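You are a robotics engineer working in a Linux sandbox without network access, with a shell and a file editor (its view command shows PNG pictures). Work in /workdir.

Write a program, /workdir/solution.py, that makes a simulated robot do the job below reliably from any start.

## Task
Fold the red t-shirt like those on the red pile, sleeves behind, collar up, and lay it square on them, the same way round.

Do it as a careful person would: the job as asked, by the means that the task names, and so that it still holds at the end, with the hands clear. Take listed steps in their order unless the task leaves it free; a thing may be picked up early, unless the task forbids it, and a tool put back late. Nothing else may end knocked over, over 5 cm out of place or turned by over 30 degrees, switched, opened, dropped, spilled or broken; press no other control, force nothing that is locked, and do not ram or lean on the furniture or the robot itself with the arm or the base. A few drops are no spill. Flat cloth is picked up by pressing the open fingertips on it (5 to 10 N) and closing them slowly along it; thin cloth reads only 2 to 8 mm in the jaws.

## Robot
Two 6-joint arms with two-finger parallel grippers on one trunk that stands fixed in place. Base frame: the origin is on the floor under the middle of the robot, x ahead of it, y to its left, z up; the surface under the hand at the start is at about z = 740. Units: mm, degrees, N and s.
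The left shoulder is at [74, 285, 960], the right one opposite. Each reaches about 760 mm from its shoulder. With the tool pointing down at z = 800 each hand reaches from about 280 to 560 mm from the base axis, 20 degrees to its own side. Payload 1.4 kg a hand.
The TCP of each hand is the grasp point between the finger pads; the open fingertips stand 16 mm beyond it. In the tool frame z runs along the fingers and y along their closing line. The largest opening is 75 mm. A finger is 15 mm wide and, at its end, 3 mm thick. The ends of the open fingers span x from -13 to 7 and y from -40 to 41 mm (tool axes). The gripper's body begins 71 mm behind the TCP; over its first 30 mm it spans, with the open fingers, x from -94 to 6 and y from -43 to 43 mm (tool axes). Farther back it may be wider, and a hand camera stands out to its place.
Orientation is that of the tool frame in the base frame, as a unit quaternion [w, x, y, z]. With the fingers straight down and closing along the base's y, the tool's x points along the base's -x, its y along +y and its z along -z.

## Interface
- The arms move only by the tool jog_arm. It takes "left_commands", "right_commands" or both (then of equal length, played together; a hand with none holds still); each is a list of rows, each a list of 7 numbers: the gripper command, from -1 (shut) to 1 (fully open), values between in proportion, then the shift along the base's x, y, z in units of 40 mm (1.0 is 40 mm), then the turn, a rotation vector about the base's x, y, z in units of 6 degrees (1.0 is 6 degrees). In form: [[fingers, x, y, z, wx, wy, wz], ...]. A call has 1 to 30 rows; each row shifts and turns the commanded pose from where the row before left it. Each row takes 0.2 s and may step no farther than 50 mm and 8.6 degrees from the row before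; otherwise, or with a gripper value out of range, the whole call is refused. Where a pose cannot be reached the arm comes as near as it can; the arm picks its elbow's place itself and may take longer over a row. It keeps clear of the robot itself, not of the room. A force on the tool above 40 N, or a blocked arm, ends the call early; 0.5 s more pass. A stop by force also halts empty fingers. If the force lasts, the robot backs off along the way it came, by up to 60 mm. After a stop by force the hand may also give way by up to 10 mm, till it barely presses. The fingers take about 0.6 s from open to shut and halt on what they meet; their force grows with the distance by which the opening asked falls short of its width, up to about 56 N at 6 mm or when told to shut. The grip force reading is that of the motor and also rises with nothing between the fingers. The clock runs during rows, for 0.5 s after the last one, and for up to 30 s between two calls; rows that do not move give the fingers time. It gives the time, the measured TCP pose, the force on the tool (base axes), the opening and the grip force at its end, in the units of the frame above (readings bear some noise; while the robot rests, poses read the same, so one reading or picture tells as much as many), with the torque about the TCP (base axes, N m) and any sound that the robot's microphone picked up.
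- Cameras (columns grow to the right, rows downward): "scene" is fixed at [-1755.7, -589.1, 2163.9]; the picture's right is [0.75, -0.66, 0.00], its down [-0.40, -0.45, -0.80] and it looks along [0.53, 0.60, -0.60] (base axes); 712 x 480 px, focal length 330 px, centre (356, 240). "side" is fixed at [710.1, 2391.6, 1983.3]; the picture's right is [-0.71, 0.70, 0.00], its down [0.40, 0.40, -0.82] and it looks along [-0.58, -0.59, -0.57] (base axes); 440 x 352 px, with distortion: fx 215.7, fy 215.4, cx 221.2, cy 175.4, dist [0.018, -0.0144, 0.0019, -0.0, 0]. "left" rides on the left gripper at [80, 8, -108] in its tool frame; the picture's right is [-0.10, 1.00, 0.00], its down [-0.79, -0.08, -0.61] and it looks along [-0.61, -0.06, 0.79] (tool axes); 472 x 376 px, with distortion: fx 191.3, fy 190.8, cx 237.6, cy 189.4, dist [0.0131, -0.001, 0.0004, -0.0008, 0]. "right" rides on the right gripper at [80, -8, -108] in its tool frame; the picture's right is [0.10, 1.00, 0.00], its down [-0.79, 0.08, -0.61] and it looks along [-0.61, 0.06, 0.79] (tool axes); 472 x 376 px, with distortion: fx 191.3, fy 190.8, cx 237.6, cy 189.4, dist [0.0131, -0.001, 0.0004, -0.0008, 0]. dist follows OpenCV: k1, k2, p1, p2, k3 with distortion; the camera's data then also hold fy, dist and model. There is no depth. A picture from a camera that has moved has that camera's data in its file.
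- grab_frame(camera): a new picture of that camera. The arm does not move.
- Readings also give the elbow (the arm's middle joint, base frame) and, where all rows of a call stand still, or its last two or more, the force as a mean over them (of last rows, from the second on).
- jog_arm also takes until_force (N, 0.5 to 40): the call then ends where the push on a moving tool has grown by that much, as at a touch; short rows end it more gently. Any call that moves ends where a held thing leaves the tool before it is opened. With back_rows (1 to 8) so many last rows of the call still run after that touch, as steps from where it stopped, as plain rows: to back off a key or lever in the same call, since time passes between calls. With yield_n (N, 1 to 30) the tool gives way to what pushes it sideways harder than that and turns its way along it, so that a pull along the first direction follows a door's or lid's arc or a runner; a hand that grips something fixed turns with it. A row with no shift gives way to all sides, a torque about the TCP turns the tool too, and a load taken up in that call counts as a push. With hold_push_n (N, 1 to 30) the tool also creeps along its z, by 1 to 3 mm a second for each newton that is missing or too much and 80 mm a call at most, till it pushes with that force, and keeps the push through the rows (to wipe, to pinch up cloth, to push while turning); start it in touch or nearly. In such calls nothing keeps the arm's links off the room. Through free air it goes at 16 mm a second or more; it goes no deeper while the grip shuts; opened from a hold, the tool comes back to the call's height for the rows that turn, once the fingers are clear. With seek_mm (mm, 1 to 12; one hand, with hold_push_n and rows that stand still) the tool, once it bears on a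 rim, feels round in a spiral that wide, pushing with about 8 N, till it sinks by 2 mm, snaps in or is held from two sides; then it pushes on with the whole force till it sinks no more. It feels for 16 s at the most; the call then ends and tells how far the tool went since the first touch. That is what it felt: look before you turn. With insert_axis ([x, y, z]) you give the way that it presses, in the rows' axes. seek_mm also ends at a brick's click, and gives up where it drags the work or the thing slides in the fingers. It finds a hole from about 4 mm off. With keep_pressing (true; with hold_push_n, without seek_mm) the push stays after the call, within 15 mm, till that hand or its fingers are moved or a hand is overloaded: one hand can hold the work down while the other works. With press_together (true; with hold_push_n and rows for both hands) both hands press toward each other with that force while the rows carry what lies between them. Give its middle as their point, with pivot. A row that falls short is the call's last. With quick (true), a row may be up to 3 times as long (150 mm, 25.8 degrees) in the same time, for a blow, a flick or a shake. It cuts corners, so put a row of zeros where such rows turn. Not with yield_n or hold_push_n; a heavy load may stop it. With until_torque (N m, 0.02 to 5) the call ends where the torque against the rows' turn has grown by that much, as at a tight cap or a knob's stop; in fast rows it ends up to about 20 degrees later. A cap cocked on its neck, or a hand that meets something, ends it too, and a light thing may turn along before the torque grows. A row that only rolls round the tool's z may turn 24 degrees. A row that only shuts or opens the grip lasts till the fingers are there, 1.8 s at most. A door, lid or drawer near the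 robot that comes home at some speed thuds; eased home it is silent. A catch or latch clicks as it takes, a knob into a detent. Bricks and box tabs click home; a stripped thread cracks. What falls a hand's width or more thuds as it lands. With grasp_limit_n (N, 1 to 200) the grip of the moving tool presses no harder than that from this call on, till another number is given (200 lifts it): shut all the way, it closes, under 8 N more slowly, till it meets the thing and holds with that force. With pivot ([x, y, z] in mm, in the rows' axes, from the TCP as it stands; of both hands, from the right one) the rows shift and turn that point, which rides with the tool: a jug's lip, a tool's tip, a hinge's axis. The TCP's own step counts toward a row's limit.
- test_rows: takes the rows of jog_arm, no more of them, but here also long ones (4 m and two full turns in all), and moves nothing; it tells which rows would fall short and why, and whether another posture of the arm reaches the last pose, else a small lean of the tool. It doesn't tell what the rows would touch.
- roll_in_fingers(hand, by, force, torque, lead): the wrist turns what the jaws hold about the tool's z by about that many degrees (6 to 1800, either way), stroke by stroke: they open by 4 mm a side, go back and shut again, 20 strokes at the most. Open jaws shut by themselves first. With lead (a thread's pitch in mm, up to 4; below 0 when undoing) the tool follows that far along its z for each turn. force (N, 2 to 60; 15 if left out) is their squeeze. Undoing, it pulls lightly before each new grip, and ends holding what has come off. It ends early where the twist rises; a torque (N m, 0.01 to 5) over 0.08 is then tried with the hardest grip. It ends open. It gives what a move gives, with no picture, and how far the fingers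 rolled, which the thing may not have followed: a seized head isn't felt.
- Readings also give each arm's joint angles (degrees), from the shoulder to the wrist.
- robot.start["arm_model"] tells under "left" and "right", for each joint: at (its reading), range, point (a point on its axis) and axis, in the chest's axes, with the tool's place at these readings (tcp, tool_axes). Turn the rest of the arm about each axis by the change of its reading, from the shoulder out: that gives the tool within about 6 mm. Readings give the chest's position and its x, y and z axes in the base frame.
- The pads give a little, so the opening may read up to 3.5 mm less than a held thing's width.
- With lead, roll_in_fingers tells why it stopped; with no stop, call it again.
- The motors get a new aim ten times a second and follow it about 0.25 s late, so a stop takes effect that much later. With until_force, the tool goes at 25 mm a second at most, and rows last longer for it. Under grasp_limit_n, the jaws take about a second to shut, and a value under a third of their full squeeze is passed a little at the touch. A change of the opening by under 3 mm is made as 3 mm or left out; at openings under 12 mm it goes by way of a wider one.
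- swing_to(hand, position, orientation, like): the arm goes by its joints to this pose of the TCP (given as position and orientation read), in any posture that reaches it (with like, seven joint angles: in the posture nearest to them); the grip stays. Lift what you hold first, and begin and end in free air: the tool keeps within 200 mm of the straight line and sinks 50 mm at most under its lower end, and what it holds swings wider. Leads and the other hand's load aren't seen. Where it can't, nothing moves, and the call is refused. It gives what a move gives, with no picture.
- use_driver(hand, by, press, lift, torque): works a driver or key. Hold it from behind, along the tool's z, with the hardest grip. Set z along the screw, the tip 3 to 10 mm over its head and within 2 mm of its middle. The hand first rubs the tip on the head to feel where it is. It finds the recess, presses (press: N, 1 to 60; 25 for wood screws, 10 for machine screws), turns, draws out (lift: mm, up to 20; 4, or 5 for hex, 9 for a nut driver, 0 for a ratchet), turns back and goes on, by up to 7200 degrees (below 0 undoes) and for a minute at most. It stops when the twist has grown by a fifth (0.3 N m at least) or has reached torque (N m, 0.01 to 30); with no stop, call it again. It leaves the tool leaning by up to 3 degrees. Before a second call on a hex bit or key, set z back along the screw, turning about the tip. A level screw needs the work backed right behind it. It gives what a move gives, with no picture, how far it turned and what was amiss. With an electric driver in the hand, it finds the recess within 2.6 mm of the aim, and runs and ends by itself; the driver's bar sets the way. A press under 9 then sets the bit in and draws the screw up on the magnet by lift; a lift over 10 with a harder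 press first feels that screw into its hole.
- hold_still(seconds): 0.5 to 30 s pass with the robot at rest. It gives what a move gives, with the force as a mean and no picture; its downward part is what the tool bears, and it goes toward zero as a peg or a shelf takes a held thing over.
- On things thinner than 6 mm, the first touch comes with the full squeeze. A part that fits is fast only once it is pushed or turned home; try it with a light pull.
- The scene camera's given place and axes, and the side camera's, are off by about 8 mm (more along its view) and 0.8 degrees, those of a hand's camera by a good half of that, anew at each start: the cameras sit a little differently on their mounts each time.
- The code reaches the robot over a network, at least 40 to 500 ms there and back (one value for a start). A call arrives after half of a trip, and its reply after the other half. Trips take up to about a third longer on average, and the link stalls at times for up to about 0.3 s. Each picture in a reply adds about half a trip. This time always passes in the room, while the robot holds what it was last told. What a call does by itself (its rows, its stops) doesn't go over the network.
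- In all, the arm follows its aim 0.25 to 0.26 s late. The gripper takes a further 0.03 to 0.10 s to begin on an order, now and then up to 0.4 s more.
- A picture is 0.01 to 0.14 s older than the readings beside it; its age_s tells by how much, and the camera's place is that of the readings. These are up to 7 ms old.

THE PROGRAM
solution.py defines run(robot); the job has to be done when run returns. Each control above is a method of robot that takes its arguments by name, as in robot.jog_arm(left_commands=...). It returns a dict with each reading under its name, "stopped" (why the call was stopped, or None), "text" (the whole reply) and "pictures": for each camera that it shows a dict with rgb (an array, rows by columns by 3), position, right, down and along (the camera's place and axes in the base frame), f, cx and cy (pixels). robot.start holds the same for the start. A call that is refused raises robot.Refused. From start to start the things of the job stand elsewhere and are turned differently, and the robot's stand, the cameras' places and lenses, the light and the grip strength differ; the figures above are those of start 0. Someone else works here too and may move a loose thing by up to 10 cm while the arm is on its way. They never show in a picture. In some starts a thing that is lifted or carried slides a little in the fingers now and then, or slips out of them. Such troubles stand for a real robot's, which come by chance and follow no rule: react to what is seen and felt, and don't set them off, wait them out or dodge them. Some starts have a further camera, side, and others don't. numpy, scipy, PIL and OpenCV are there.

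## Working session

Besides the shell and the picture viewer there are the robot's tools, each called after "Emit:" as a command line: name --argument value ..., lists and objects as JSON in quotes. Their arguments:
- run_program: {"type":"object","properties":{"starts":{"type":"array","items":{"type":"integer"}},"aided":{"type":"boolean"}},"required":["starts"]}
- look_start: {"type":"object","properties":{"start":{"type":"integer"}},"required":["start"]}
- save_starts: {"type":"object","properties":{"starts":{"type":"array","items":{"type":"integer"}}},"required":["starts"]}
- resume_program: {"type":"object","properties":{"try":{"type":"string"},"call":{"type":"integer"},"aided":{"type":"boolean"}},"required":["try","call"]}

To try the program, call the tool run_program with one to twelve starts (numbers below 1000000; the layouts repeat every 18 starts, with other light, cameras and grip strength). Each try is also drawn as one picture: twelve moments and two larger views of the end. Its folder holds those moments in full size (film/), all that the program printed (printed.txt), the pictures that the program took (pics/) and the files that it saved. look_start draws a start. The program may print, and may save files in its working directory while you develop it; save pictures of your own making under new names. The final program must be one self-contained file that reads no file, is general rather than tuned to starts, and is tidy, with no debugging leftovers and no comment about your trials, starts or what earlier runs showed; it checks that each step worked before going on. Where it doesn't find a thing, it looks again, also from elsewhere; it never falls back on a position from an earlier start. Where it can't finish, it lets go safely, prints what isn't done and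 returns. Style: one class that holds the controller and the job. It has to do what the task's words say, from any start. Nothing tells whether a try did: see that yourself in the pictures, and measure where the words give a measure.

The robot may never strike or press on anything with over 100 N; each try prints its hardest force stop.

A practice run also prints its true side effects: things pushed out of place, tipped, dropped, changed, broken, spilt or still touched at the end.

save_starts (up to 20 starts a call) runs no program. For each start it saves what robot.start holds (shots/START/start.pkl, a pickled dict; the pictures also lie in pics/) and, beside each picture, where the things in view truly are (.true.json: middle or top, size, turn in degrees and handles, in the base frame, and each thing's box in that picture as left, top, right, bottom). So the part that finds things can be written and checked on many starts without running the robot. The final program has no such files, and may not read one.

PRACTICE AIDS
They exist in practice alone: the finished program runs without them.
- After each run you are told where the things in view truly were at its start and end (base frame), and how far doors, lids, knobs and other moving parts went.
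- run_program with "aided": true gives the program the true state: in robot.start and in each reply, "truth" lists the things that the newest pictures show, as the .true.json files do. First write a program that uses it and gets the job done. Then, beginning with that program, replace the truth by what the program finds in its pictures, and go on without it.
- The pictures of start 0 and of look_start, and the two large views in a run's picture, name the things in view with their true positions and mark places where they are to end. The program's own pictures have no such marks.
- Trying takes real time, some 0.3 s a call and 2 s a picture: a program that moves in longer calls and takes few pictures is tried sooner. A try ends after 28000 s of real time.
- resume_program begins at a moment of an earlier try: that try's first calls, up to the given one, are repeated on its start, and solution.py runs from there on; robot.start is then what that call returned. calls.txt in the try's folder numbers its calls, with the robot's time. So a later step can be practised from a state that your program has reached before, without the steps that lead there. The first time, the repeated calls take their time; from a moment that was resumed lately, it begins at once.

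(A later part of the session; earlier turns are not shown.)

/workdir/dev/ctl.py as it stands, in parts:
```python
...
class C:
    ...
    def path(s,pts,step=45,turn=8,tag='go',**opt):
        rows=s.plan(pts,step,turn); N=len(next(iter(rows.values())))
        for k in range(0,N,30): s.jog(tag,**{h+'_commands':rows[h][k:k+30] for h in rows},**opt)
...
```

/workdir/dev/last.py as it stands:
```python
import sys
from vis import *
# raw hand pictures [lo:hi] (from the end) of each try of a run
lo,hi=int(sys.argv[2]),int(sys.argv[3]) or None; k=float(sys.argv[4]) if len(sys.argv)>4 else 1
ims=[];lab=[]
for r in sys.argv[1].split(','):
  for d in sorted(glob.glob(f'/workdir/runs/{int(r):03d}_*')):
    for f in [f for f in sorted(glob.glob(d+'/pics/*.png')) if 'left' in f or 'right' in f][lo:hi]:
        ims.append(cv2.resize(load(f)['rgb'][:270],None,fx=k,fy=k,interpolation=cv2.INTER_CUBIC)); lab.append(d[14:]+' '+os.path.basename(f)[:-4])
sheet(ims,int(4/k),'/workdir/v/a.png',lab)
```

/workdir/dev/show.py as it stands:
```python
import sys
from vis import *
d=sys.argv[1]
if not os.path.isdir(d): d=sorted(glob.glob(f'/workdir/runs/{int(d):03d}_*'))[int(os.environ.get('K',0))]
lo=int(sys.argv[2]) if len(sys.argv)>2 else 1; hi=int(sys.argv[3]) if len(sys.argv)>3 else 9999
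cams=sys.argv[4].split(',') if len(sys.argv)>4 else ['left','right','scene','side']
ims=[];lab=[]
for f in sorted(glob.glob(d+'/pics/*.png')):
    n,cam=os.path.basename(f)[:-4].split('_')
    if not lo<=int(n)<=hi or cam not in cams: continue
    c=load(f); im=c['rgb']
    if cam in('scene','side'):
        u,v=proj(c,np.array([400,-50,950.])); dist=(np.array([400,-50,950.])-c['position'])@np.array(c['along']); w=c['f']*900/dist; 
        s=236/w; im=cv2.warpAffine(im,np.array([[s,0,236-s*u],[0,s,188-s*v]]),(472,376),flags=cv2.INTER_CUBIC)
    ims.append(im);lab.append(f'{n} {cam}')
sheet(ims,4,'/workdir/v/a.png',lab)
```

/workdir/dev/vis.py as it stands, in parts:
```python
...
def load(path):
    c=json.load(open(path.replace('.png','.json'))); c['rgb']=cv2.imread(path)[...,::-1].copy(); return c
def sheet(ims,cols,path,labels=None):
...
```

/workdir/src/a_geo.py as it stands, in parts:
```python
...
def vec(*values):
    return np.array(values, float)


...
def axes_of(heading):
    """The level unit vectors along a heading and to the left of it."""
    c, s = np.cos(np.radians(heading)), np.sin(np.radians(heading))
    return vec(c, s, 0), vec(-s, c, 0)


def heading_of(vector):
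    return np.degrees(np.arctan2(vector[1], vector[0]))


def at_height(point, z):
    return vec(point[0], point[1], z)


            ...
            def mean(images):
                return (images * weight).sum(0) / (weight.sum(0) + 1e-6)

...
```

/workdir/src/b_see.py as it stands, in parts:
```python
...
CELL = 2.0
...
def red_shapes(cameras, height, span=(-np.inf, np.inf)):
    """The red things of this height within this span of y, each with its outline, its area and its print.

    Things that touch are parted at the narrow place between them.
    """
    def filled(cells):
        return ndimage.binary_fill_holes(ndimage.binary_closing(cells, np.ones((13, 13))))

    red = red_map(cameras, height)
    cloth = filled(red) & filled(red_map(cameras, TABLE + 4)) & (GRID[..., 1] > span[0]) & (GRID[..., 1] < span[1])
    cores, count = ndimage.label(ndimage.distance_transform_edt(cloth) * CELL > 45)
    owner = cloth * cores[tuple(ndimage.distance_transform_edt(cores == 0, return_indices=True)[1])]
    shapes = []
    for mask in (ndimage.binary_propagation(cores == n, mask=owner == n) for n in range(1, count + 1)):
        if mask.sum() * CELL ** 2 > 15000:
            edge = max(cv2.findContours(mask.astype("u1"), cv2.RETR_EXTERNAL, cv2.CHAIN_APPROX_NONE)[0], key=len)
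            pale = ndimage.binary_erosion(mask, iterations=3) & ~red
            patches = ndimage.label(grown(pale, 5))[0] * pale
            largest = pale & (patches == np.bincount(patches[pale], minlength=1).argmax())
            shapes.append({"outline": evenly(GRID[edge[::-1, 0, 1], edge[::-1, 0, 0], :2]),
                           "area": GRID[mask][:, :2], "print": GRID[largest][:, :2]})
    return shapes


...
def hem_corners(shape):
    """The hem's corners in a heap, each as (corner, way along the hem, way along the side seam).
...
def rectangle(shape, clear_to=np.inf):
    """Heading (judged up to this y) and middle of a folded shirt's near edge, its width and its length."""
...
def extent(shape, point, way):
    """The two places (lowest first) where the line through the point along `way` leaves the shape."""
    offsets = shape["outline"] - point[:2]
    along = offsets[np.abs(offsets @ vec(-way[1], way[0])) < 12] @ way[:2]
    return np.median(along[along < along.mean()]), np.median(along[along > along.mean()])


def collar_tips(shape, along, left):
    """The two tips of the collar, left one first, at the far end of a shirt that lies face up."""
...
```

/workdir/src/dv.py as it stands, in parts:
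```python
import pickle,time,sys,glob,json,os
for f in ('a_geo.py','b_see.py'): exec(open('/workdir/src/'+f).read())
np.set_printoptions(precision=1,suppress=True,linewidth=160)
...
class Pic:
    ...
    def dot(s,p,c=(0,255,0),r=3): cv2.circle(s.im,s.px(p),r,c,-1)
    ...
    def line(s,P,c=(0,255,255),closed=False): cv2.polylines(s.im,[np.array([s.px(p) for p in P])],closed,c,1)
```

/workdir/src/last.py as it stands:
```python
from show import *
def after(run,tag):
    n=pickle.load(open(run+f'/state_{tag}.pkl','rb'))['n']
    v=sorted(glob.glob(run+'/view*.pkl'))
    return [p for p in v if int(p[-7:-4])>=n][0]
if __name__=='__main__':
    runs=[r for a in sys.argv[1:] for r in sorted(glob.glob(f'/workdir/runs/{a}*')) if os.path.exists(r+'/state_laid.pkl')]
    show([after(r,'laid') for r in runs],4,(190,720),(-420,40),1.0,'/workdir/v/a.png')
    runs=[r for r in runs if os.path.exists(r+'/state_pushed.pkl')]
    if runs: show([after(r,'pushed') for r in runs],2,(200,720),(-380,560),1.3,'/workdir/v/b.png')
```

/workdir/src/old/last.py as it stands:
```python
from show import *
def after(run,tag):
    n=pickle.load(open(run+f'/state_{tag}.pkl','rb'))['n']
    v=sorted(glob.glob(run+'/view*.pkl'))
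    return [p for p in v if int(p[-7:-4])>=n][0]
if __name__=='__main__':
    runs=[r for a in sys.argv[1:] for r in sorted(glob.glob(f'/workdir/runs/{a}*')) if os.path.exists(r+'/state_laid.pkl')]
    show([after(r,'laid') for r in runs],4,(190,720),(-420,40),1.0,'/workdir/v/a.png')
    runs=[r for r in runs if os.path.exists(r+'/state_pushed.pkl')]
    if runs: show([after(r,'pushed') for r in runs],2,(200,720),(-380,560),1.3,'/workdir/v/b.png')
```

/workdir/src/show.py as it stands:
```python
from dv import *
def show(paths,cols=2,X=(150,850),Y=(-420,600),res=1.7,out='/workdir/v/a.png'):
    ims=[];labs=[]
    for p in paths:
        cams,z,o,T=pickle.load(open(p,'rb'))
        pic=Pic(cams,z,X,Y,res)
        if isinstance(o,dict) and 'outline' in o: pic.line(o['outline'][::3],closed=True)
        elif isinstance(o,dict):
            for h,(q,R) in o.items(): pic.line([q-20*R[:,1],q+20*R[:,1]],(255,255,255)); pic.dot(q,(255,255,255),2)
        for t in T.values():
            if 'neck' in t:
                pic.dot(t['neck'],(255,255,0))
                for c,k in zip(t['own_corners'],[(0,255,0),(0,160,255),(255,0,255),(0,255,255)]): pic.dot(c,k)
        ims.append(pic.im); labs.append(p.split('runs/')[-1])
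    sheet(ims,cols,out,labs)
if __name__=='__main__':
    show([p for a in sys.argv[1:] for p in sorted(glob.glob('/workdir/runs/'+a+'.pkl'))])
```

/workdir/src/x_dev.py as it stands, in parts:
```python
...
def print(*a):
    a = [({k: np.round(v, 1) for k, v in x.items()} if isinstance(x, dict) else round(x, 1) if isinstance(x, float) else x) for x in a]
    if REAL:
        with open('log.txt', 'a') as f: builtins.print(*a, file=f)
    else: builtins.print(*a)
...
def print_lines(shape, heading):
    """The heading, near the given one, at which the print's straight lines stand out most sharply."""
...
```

View /workdir/v/a.png

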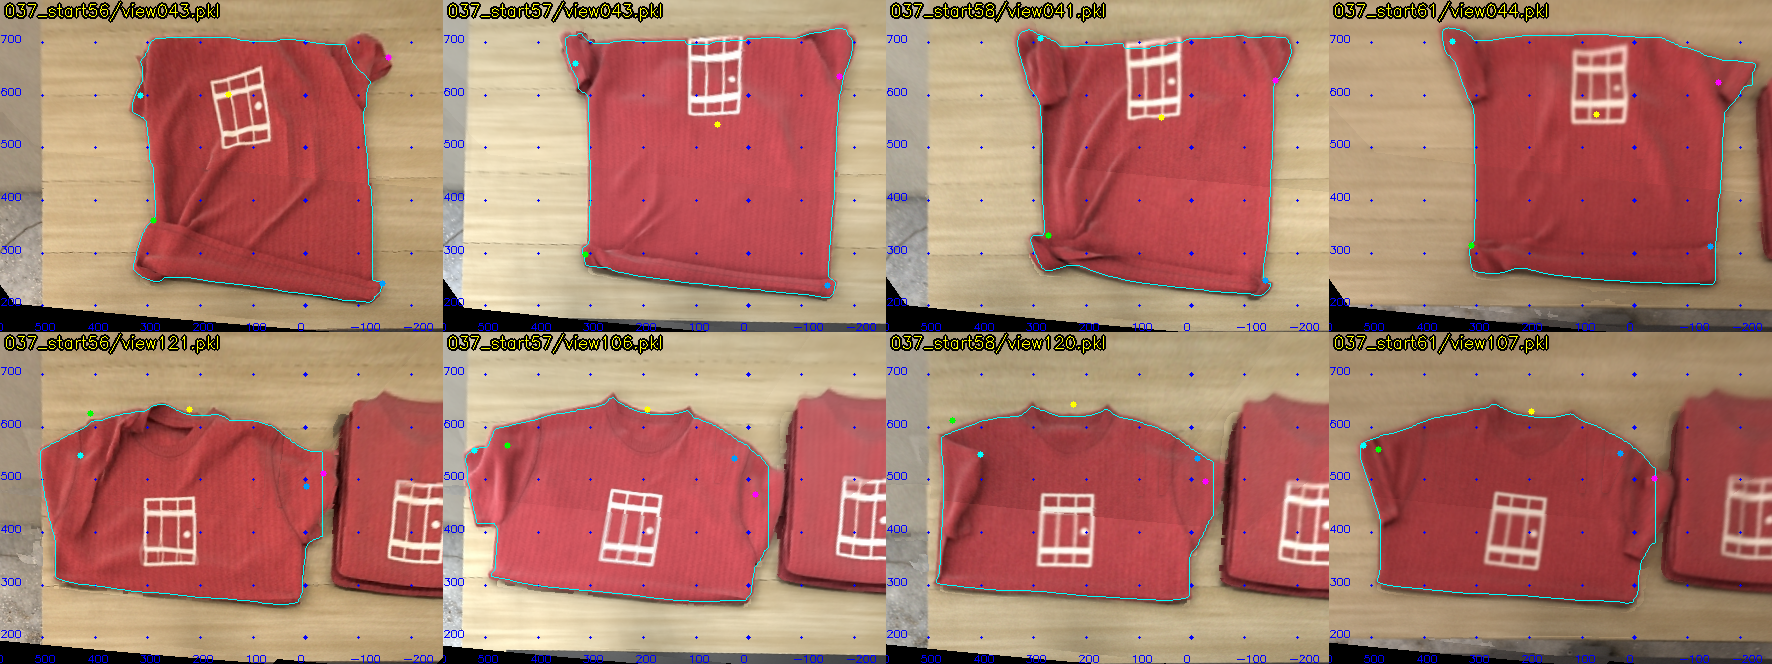

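```bash
cd /workdir/src; cat > t11.py <<'E'
from dv import *
from last import after
import re
exec(open('x_dev.py').read().split('def rel')[0].split('def print_lines')[1].join(['def print_lines','']))
for r in sorted(glob.glob('/workdir/runs/0[23]*')):
    if not os.path.exists(r+'/state_T1.pkl') or not os.path.exists(r+'/state_spread.pkl') or int(r[14:17])<28: continue
    c,z,o,T=pickle.load(open(after(r,'spread'),'rb')); t=T[('r',False)]
    c2,z2,o2,T2=pickle.load(open(after(r,'T1'),'rb')); t2=T2[('r',False)]
    L=open(r+'/log.txt').read()
    hang=[l for l in L.split('== hang')[0].split('\n') if l.startswith('#')][-1]
    w=re.findall(r'w([\d.]+)',hang); ys=re.findall(r'[lr]\[(\S+) (\S+) (\S+)\]',hang)
    b=rectangle(o2); al,le=axes_of(b['heading']); tips=collar_tips(o2,al,le)
    ax=np.nan if tips is None else heading_of(tips.mean(0)-o2['print'].mean(0))
    print(r[14:],w,int(ys[0][1])-int(ys[1][1]),'hemL',t['own_corners'][0][0],'hemR',t['own_corners'][1][0],'print',o['print'].mean(0),'warp',print_lines(o,0),'weft',print_lines(o,90)-90,'| skew %.1f %.1f'%(ax-b['heading'],print_lines(o2,0)-b['heading']),'len %.0f'%b['length'],'hem',[round((np.array(q)-b['foot'])@al) for q in t2['own_corners'][:2]])
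E
python3 t11.py; python3 - <<'E'
import sys; sys.path.append('/workdir/src')
from show import *
ps=[sorted(glob.glob(r+'/hover*.pkl'))[0] for r in sorted(glob.glob('/workdir/runs/03[67]*'))]
ims=[]
for p in ps:
    cams,z,o,T=pickle.load(open(p,'rb')); q,R=o['left']
    pic=Pic(cams[:1],745,(q[0]-110,q[0]+110),(q[1]-130,q[1]+90),0.55)
    pic.line([q-19*R[:,1],q+19*R[:,1]],(255,255,255)); pic.dot(q,(255,255,255),2); ims.append(pic.im)
sheet(ims,4,'/workdir/v/a.png',[p[14:] for p in ps])
E
```

```text
028_start36 ['3.2', '2.9'] 437 hemL 314.0 hemR 247.0 print [617.6  67.4] warp 0.0 weft 6.5 | skew -1.4 -2.2 len 366 hem [262, 276]
028_start41 ['2.9', '2.9'] 439 hemL 317.0 hemR 228.0 print [625.7  74.5] warp 0.5 weft 5.5 | skew 0.4 -0.4 len 364 hem [282, 245]
028_start42 ['3.2', '2.7'] 435 hemL 308.0 hemR 271.0 print [597.1  72.7] warp 2.0 weft 4.0 | skew -2.6 -2.5 len 365 hem [250, 258]
028_start45 ['3.1', '2.9'] 438 hemL 297.0 hemR 250.0 print [605.4  62.6] warp 0.5 weft 5.5 | skew 1.8 0.4 len 362 hem [275, 277]
031_start36 ['3.2', '2.9'] 437 hemL 310.0 hemR 245.0 print [626.7  68.1] warp 0.5 weft 5.5 | skew 1.7 0.3 len 355 hem [246, 271]
031_start42 ['3.2', '2.2'] 436 hemL 325.0 hemR 276.0 print [616.   73.6] warp 0.5 weft 3.0 | skew 2.6 1.9 len 356 hem [293, 257]
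031_start45 ['3.1', '2.9'] 449 hemL 219.0 hemR 219.0 print [602.4  62. ] warp -2.0 weft 4.0 | skew -1.8 -2.1 len 369 hem [260, 274]
031_start47 ['3.2', '2.7'] 458 hemL 295.0 hemR 240.0 print [601.5  69.7] warp -1.0 weft 4.5 | skew -1.7 -1.8 len 369 hem [270, 262]
032_start36 ['3.2', '2.5'] 447 hemL 289.0 hemR 236.0 print [604.7  70.3] warp 0.0 weft 3.5 | skew -2.3 -2.8 len 368 hem [261, 271]
032_start37 ['2.2', '2.7'] 412 hemL 328.0 hemR 238.0 print [597.9 425.2] warp -2.5 weft -2.0 | skew nan -25.7 len 349 hem [297, 286]
032_start46 ['3.1', '2.5'] 449 hemL 297.0 hemR 234.0 print [599.1  65.8] warp 0.0 weft 6.5 | skew -4.2 -2.4 len 358 hem [276, 288]
032_start47 ['3.2', '3.0'] 450 hemL 296.0 hemR 237.0 print [600.2  71.1] warp 0.0 weft 3.5 | skew 0.5 0.3 len 364 hem [281, 259]
033_start37 ['2.1', '2.7'] 462 hemL 308.0 hemR 233.0 print [603.7  86.2] warp -2.5 weft -0.5 | skew -5.6 -4.9 len 376 hem [248, 278]
033_start40 ['2.9', '2.9'] 448 hemL 340.0 hemR 253.0 print [629.2  69.9] warp 0.0 weft 5.0 | skew 3.6 1.5 len 361 hem [285, 284]
033_start52 ['2.4', '2.7'] 470 hemL 379.0 hemR 242.0 print [593.8 104.3] warp 5.5 weft 12.0 | skew 1.5 2.8 len 376 hem [292, 244]
033_start53 ['3.1', '2.8'] 449 hemL 293.0 hemR 287.0 print [612.8  70.9] warp 0.0 weft 17.5 | skew -3.2 -2.4 len 363 hem [273, 283]
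034_start44 ['2.9', '3.1'] 450 hemL 315.0 hemR 242.0 print [623.1  75.5] warp 0.5 weft 5.5 | skew 2.2 1.2 len 365 hem [290, 258]
034_start48 ['2.9', '3.5'] 438 hemL 321.0 hemR 252.0 print [614.6  62.7] warp -2.5 weft 0.5 | skew -2.9 -3.7 len 362 hem [286, 303]
034_start49 ['3.1', '2.1'] 460 hemL 273.0 hemR 230.0 print [597.4  75.4] warp -0.5 weft 4.5 | skew -0.9 -1.2 len 369 hem [251, 288]
034_start50 ['3.2', '3.2'] 448 hemL 298.0 hemR 242.0 print [618.5  76.1] warp 2.5 weft 5.5 | skew 0.8 0.7 len 365 hem [299, 268]
035_start51 ['3.0', '2.4'] 426 hemL 304.0 hemR 249.0 print [617.4  62.6] warp 0.0 weft 5.0 | skew -3.1 -1.1 len 347 hem [333, 280]
035_start54 ['3.1', '3.1'] 435 hemL 293.0 hemR 241.0 print [616.7  78.6] warp 2.5 weft 8.0 | skew 2.2 0.7 len 364 hem [265, 270]
035_start63 ['3.1', '2.7'] 437 hemL 310.0 hemR 247.0 print [602.4  75.9] warp 2.0 weft 6.0 | skew 1.7 0.8 len 359 hem [267, 292]
035_start65 ['3.1', '2.8'] 435 hemL 325.0 hemR 237.0 print [610.7  70.1] warp 1.5 weft 7.0 | skew 1.2 -0.1 len 369 hem [277, 262]
036_start55 ['3.1', '2.8'] 460 hemL 284.0 hemR 234.0 print [598.6  86.8] warp -2.5 weft 0.5 | skew -5.9 -5.6 len 372 hem [265, 274]
036_start59 ['3.1', '2.6'] 450 hemL 292.0 hemR 237.0 print [607.3  67.9] warp -1.0 weft 4.0 | skew -2.5 -2.3 len 367 hem [261, 252]
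036_start60 ['2.5', '3.0'] 447 hemL 305.0 hemR 279.0 print [616.7  70. ] warp 0.5 weft 6.5 | skew 1.3 0.5 len 361 hem [238, 290]
036_start71 ['3.0', '3.0'] 448 hemL 300.0 hemR 285.0 print [614.8  71.4] warp 3.0 weft 0.0 | skew -2.9 -3.8 len 375 hem [258, 292]
037_start56 ['2.3', '2.3'] 459 hemL 362.0 hemR 243.0 print [578.6 118. ] warp 10.0 weft 15.0 | skew -4.5 5.9 len 359 hem [330, 227]
037_start57 ['1.9', '3.3'] 462 hemL 298.0 hemR 239.0 print [626.5  61.9] warp -0.5 weft 5.5 | skew -2.1 -2.7 len 369 hem [259, 277]
037_start58 ['3.0', '3.3'] 438 hemL 334.0 hemR 248.0 print [620.3  68.6] warp 0.0 weft 6.5 | skew 2.1 0.8 len 357 hem [318, 272]
037_start61 ['2.8', '3.1'] 470 hemL 314.0 hemR 313.0 print [620.4  64.7] warp 0.0 weft 0.5 | skew -3.6 -3.3 len 360 hem [257, 285]
```

View /workdir/v/a.png

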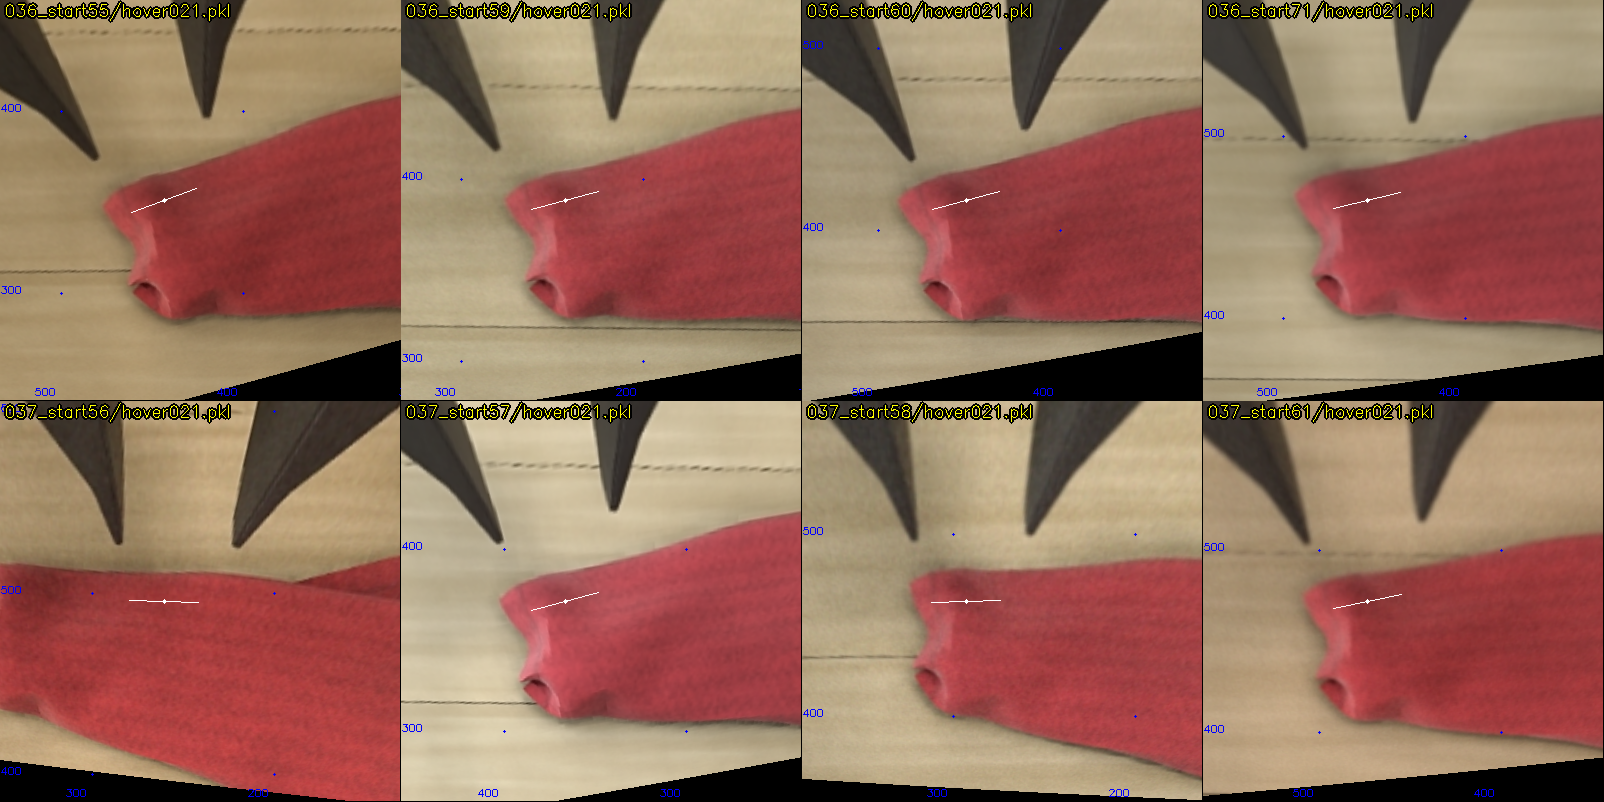

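```bash
cd /workdir/src; cat > t12.py <<'E'
from dv import *
ims=[];labs=[]
for r in [q for a in sys.argv[1:] for q in sorted(glob.glob(f'/workdir/runs/{a}'))]:
    cams,z,o,T=pickle.load(open(r+'/view000.pkl','rb'))
    sh=sorted(red_shapes(cams,744),key=lambda s:s['area'][:,1].mean())[-1]
    pic=Pic(cams,744,(150,750),(-420,560),1.2); pic.line(sh['outline'],closed=True)
    for c,h,s in hem_corners(sh): pic.dot(c); pic.line([c+40*h,c,c+40*s],(255,255,255))
    ims.append(pic.im); labs.append(r[14:])
sheet(ims,2,'/workdir/v/a.png',labs)
E
python3 t12.py 037_start56 033_start52; head -12 ../runs/037_start56/log.txt | cut -c1-200
```

```text
   cal [-0.3 -0.2 -0.1  1.7  1.3  1.7 -4.3  5.1 -1. ] [ 0.2  0.2  0.2  0.7 -0.7  2.9 -0.1  3.8 -0.4]
   pinch at [495 261 740][-2 0] [532 14 742][16 18]
#22 77s t36.3 l[497 259 743] e[2 -1 15] w37.8 r[535 18 745] e[3 4 14] w38.6
#23 156s t44.3 l[498 256 743] e[2 -4 18] w2.7 r[538 23 744] e[6 9 16] w2.5
#24 210s t50.1 l[400 283 1373] e[1 -1 -7] w2.3 r[400 -102 1433] e[0 3 -6] w2.3
#25 217s t51.0 l[400 289 1373] e[0 -1 -7] w2.3 r[402 -107 1431] e[3 4 -9] w2.3
#26 223s t51.9 l[400 294 1372] e[0 -2 -7] w2.3 r[402 -113 1431] e[2 4 -9] w2.3
#27 229s t52.8 l[399 300 1372] e[-1 -2 -8] w2.3 r[402 -120 1430] e[3 3 -9] w2.3
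#28 235s t53.9 l[399 305 1373] e[-1 -3 -7] w2.3 r[402 -126 1432] e[2 3 -8] w2.3
#29 241s t54.8 l[399 311 1373] e[-1 -4 -7] w2.3 r[403 -131 1430] e[3 4 -9] w2.3
#30 247s t55.7 l[398 315 1373] e[-1 -5 -6] w2.3 r[403 -135 1430] e[4 6 -10] w2.3
#31 254s t56.6 l[397 319 1375] e[-3 -7 -5] w2.3 r[402 -140 1430] e[2 7 -9] w2.3
```

View /workdir/v/a.png

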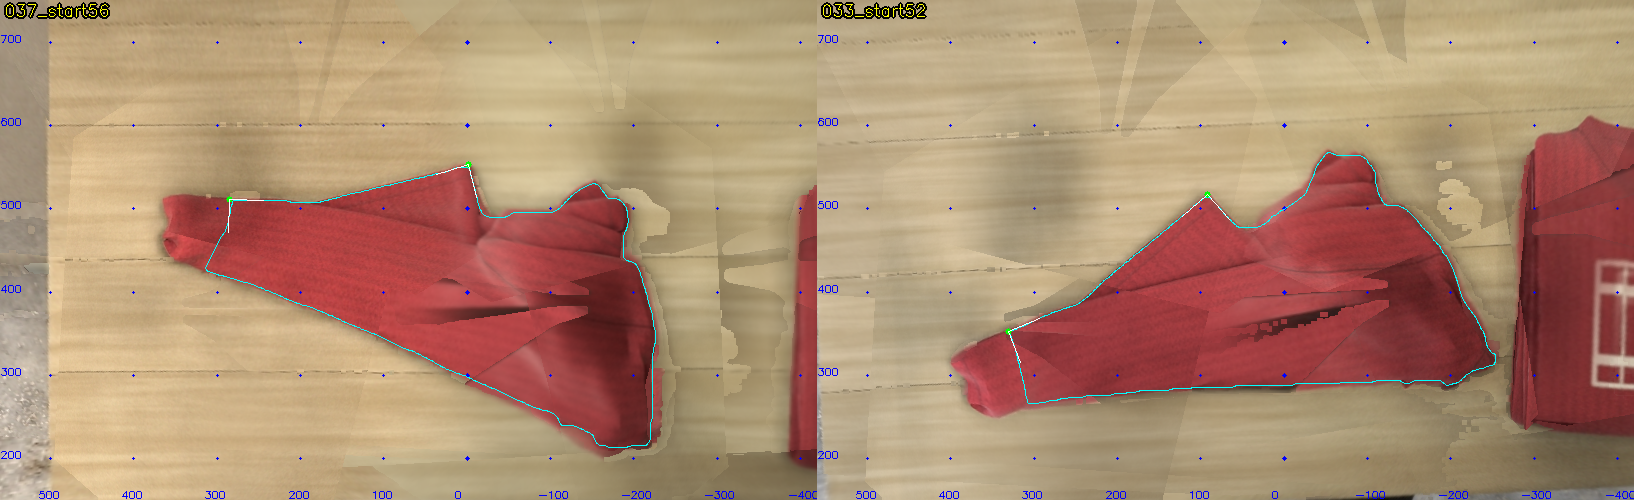

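```bash
cd /workdir/src; python3 - <<'E'
s=open('b_see.py').read()
old='''    cores, count = ndimage.label(ndimage.distance_transform_edt(cloth) * CELL > 45)
'''
new='''    cores = ndimage.label(ndimage.distance_transform_edt(cloth) * CELL > 45)[0]
    cores, count = ndimage.label((cores > 0) & (np.bincount(cores.ravel())[cores] * CELL ** 2 > 1200))
'''
assert old in s
open('b_see.py','w').write(s.replace(old,new))
E
cat > t13.py <<'E'
from dv import *
from multiprocessing import Pool
def one(r):
    cams,z,o,T=pickle.load(open(r+'/view000.pkl','rb'))
    S=sorted(red_shapes(cams,744),key=lambda s:s['area'][:,1].mean()); sh=S[-1]
    f=hem_corners(sh); t=T.get(('r',False))
    if not f: return r[14:]+' none'
    (a,h,s),(b,h2,s2)=f
    k=np.array(t['own_corners'])[:,:2]; base=heading_of(k[1]-k[0])
    return f"{r[14:]} n{len(S)} area {len(sh['area'])*4/1000:.0f} dist {np.linalg.norm(a-b):.0f} seam {heading_of(s)-base:.0f} hem2 {(heading_of(h2)-base)%360:.0f} err {a-k[0]} {b-k[1]}"
print('\n'.join(Pool(4).map(one,[r for r in sorted(glob.glob('/workdir/runs/0[23]*')) if os.path.exists(r+'/view000.pkl') and int(r[14:17])>=28])))
E
python3 t13.py
```

```text
028_start36 n2 area 108 dist 360 seam -12 hem2 189 err [22.1 -0.6] [4.4 2. ]
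028_start41 n2 area 109 dist 364 seam -12 hem2 189 err [28.  -0.6] [ 9.5 -4.5]
028_start42 n2 area 107 dist 360 seam -11 hem2 188 err [5.3 3.3] [-12.3   3.6]
028_start45 n2 area 108 dist 360 seam -16 hem2 187 err [ 22.9 -13.4] [-4.1 -9.6]
029_start45 n2 area 107 dist 360 seam -16 hem2 187 err [ 22.  -13.6] [-4.5 -9.6]
029_start9 n2 area 107 dist 360 seam -16 hem2 187 err [ 21.4 -12.6] [-4.4 -8.4]
030_start11 n2 area 108 dist 360 seam -12 hem2 191 err [10.5 14.6] [ 4.7 22. ]
030_start15 n2 area 106 dist 361 seam -10 hem2 187 err [-1.6  3.3] [-16.6   7.1]
030_start38 n2 area 108 dist 363 seam -12 hem2 188 err [8.1 3.5] [-5.8  8.2]
030_start45 n2 area 107 dist 360 seam -16 hem2 188 err [ 23.1 -13.8] [-3.9 -9.4]
031_start36 n2 area 108 dist 359 seam -12 hem2 189 err [21.9 -1. ] [4.4 2.2]
031_start42 n2 area 107 dist 360 seam -11 hem2 188 err [5.3 3.3] [-12.    3.5]
031_start45 n2 area 107 dist 360 seam -15 hem2 187 err [ 22.4 -13.4] [-4.3 -8.9]
031_start47 n2 area 108 dist 361 seam -11 hem2 192 err [ 6.7 19.9] [ 4.3 27. ]
032_start36 n2 area 107 dist 359 seam -12 hem2 188 err [21.8 -1.2] [3.9 1.8]
032_start37 n2 area 108 dist 362 seam -9 hem2 186 err [20.2  5.7] [6.7 5.3]
032_start46 n2 area 108 dist 363 seam -11 hem2 187 err [28.6  2.1] [11.4  3. ]
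032_start47 n2 area 107 dist 360 seam -11 hem2 192 err [ 6.5 19.5] [ 4.  27.3]
033_start37 n2 area 108 dist 363 seam -9 hem2 186 err [20.2  5.6] [6.9 4.9]
033_start40 n2 area 108 dist 364 seam -12 hem2 190 err [5.6 0.7] [-9.5  3.1]
033_start52 n2 area 108 dist 363 seam -8 hem2 188 err [-7.5 16.8] [-10.   22.8]
033_start53 n2 area 106 dist 356 seam -12 hem2 188 err [15.2 -4.1] [-4.3  0.8]
034_start44 n2 area 108 dist 364 seam -9 hem2 188 err [2.5 9.5] [-8.2 10.2]
034_start48 n2 area 108 dist 362 seam -10 hem2 188 err [0.9 7.3] [-8.8 10.6]
034_start49 n2 area 108 dist 365 seam -12 hem2 186 err [26.5 -0.3] [ 7.3 -0.5]
034_start50 n2 area 108 dist 364 seam -12 hem2 191 err [ 7.8 13.5] [ 1.9 18.1]
035_start51 n2 area 108 dist 364 seam -11 hem2 188 err [0.5 1.1] [-13.5   2.4]
035_start54 n2 area 108 dist 359 seam -12 hem2 189 err [21.5 -0.1] [3.7 2.8]
035_start63 n2 area 107 dist 361 seam -15 hem2 187 err [17.8 -8.8] [-6.8 -5.6]
035_start65 n2 area 109 dist 362 seam -10 hem2 193 err [ 6.9 19.6] [ 6.9 26.5]
036_start55 n2 area 108 dist 362 seam -9 hem2 187 err [20.1  5.9] [7.3 5.9]
036_start59 n2 area 108 dist 362 seam -12 hem2 188 err [26.3 -3.1] [ 7.4 -4.6]
036_start60 n2 area 108 dist 358 seam -12 hem2 188 err [ 7.3 -0.5] [-11.2   2.6]
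036_start71 n2 area 107 dist 356 seam -12 hem2 188 err [20.9 -7.6] [-0.1 -3.1]
037_start56 n2 area 108 dist 364 seam -12 hem2 188 err [9.5 6.8] [-5.  10.2]
037_start57 n2 area 107 dist 360 seam -11 hem2 186 err [22.1 -0.2] [ 0.9 -1.2]
037_start58 n2 area 109 dist 365 seam -11 hem2 191 err [2.4 5.4] [-7.4  7.9]
037_start61 n2 area 108 dist 360 seam -11 hem2 187 err [20.6 -2.9] [-0.  -0.8]
```

```bash
cd /workdir/src; cat > t14.py <<'E'
from dv import *
from last import after
import re
exec('def print_lines'+open('x_dev.py').read().split('def rel')[0].split('def print_lines')[1])
X=[];Y=[]
for r in sorted(glob.glob('/workdir/runs/0[23]*')):
    if not os.path.exists(r+'/state_T1.pkl') or not os.path.exists(r+'/state_spread.pkl') or int(r[14:17])<28 or r[14:] in('032_start37','033_start52','037_start56'): continue
    c,z,o,T=pickle.load(open(after(r,'spread'),'rb'))
    c2,z2,o2,T2=pickle.load(open(after(r,'T1'),'rb'))
    b=rectangle(o2); al,le=axes_of(b['heading']); tips=collar_tips(o2,al,le)
    ax=heading_of(tips.mean(0)-o2['print'].mean(0))
    sk=((ax+print_lines(o2,0))/2-b['heading'])
    P=o['print']; low=P[P[:,0]<np.percentile(P[:,0],3)+45]
    L=open(r+'/log.txt').read().split('saved spread')[1].split('== hang')[0]
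    pin=[float(x) for x in re.findall(r'pinch at \[(\S+) (\S+) \S+\[\S+ \S+ \[(\S+) (\S+) ',L)[0]]
    got=[float(x) for x in re.findall(r'l\[(\S+) (\S+) .*r\[(\S+) (\S+) ',[l for l in L.split('\n') if l.startswith('#')][1])[0]]
    tw=lambda p:np.degrees(np.arctan2(p[2]-p[0],p[1]-p[3]))
    m=at_height(P.mean(0),0); e=[extent(o,m-d*vec(1,0,0),vec(0,1,0)) for d in (110,220)]
    X.append([print_lines({'print':low},90)-90,print_lines({'print':low},0),print_lines(o,0),np.degrees(np.arctan2(sum(e[0])-sum(e[1]),220)),sum(e[0])/2,tw(pin),tw(got),P[:,1].mean()]); Y.append([sk,b['length']])
    print(r[14:],np.array(X[-1]),np.array(Y[-1]))
X=np.array(X);Y=np.array(Y); y=Y[:,0]+X[:,5]
print(X.mean(0),Y.mean(0),y.std(),[round(np.corrcoef(x,y)[0,1],2) for x in X.T],[round(np.polyfit(x,y,1)[0],2) for x in X.T])
E
python3 t14.py
```

```text
028_start36 [  5.5 -25.    0.   -1.9  -6.3   2.2   2.   67.4] [ -1.8 365.9]
028_start41 [  6.  -25.    0.5  -0.4  -5.5   2.3   2.3  74.5] [ -0.  364.2]
028_start42 [  3.5 -25.    2.    0.  -11.7   2.3   1.6  72.7] [ -2.5 365.1]
028_start45 [  4.5 -25.    0.5   1.6   5.1   2.3   1.5  62.6] [  1.1 362. ]
031_start36 [  3.5 -25.    0.5   0.5  -6.1   2.    1.6  68.1] [  1.  354.7]
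031_start42 [ 1.  25.   0.5  0.5 -7.6  2.   1.6 73.6] [  2.3 356.3]
031_start45 [  3.  -25.   -2.   -0.   11.    2.    1.8  62. ] [ -2.  368.6]
031_start47 [  4.  -25.   -1.   -1.6   2.3   2.    2.   69.7] [ -1.8 369.1]
032_start36 [  3.5 -25.    0.   -0.    1.7   2.1   1.5  70.3] [ -2.6 368.4]
032_start46 [  3.5 -25.    0.   -1.5   0.2   1.9   1.6  65.8] [ -3.3 358.2]
032_start47 [  3.5 -25.    0.    3.1  13.9   2.1   2.1  71.1] [  0.4 363.7]
033_start37 [  0.  -25.   -2.5  -3.1   2.8   2.    2.   86.2] [ -5.2 376.1]
033_start40 [  5.  -25.    0.    0.9 -11.9   2.1   1.5  69.9] [  2.6 360.7]
033_start53 [  2.  -25.    0.   -1.    3.1   2.    2.2  70.9] [ -2.8 362.7]
034_start44 [  5.  -25.    0.5  -1.   -4.5   2.1   2.3  75.5] [  1.7 364.9]
034_start48 [  0.  -25.   -2.5  -1.9   7.3   2.1   2.   62.7] [ -3.3 362. ]
034_start49 [  3.  -25.   -0.5   2.5   9.6   2.    1.8  75.4] [ -1.  369.2]
034_start50 [  5.5 -25.    2.5   2.1   9.9   2.1   2.   76.1] [  0.7 365.3]
035_start51 [  2.  -25.    0.   -0.   -3.4   2.1   1.9  62.6] [ -2.1 346.7]
035_start54 [  7.5 -25.    2.5   1.1  -5.5   2.    1.5  78.6] [  1.5 363.8]
035_start63 [  5.  -25.    2.   -0.5  -4.9   2.    1.9  75.9] [  1.2 358.7]
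035_start65 [  6.  -25.    1.5   3.6   7.9   2.    1.9  70.1] [  0.5 368.8]
036_start55 [ 2.   0.  -2.5 -2.6  8.2  2.1  1.7 86.8] [ -5.7 371.6]
036_start59 [  3.5 -25.   -1.   -1.6   2.1   2.    1.9  67.9] [ -2.4 367.2]
036_start60 [ 2.   2.5  0.5 -0.2 -7.5  2.1  2.  70. ] [  0.9 360.6]
036_start71 [ 0.  25.   3.   1.   6.6  2.   2.  71.4] [ -3.3 374.6]
037_start57 [  2.5 -25.   -0.5  -0.5   6.1   2.    1.8  61.9] [ -2.4 368.8]
037_start58 [  3.5 -25.    0.   -1.6  -3.6   2.    1.1  68.6] [  1.5 357.3]
037_start61 [  0.5 -25.    0.   -1.    4.3   2.1   2.   64.7] [ -3.5 360. ]
[  3.3 -19.7   0.1  -0.1   0.8   2.1   1.8  70.8] [ -1. 364.] 2.2501555705664367 [np.float64(0.59), np.float64(-0.02), np.float64(0.51), np.float64(0.55), np.float64(-0.41), np.float64(0.07), np.float64(-0.21), np.float64(-0.08)] [np.float64(0.7), np.float64(-0.0), np.float64(0.82), np.float64(0.76), np.float64(-0.13), np.float64(1.6), np.float64(-1.82), np.float64(-0.03)]
```

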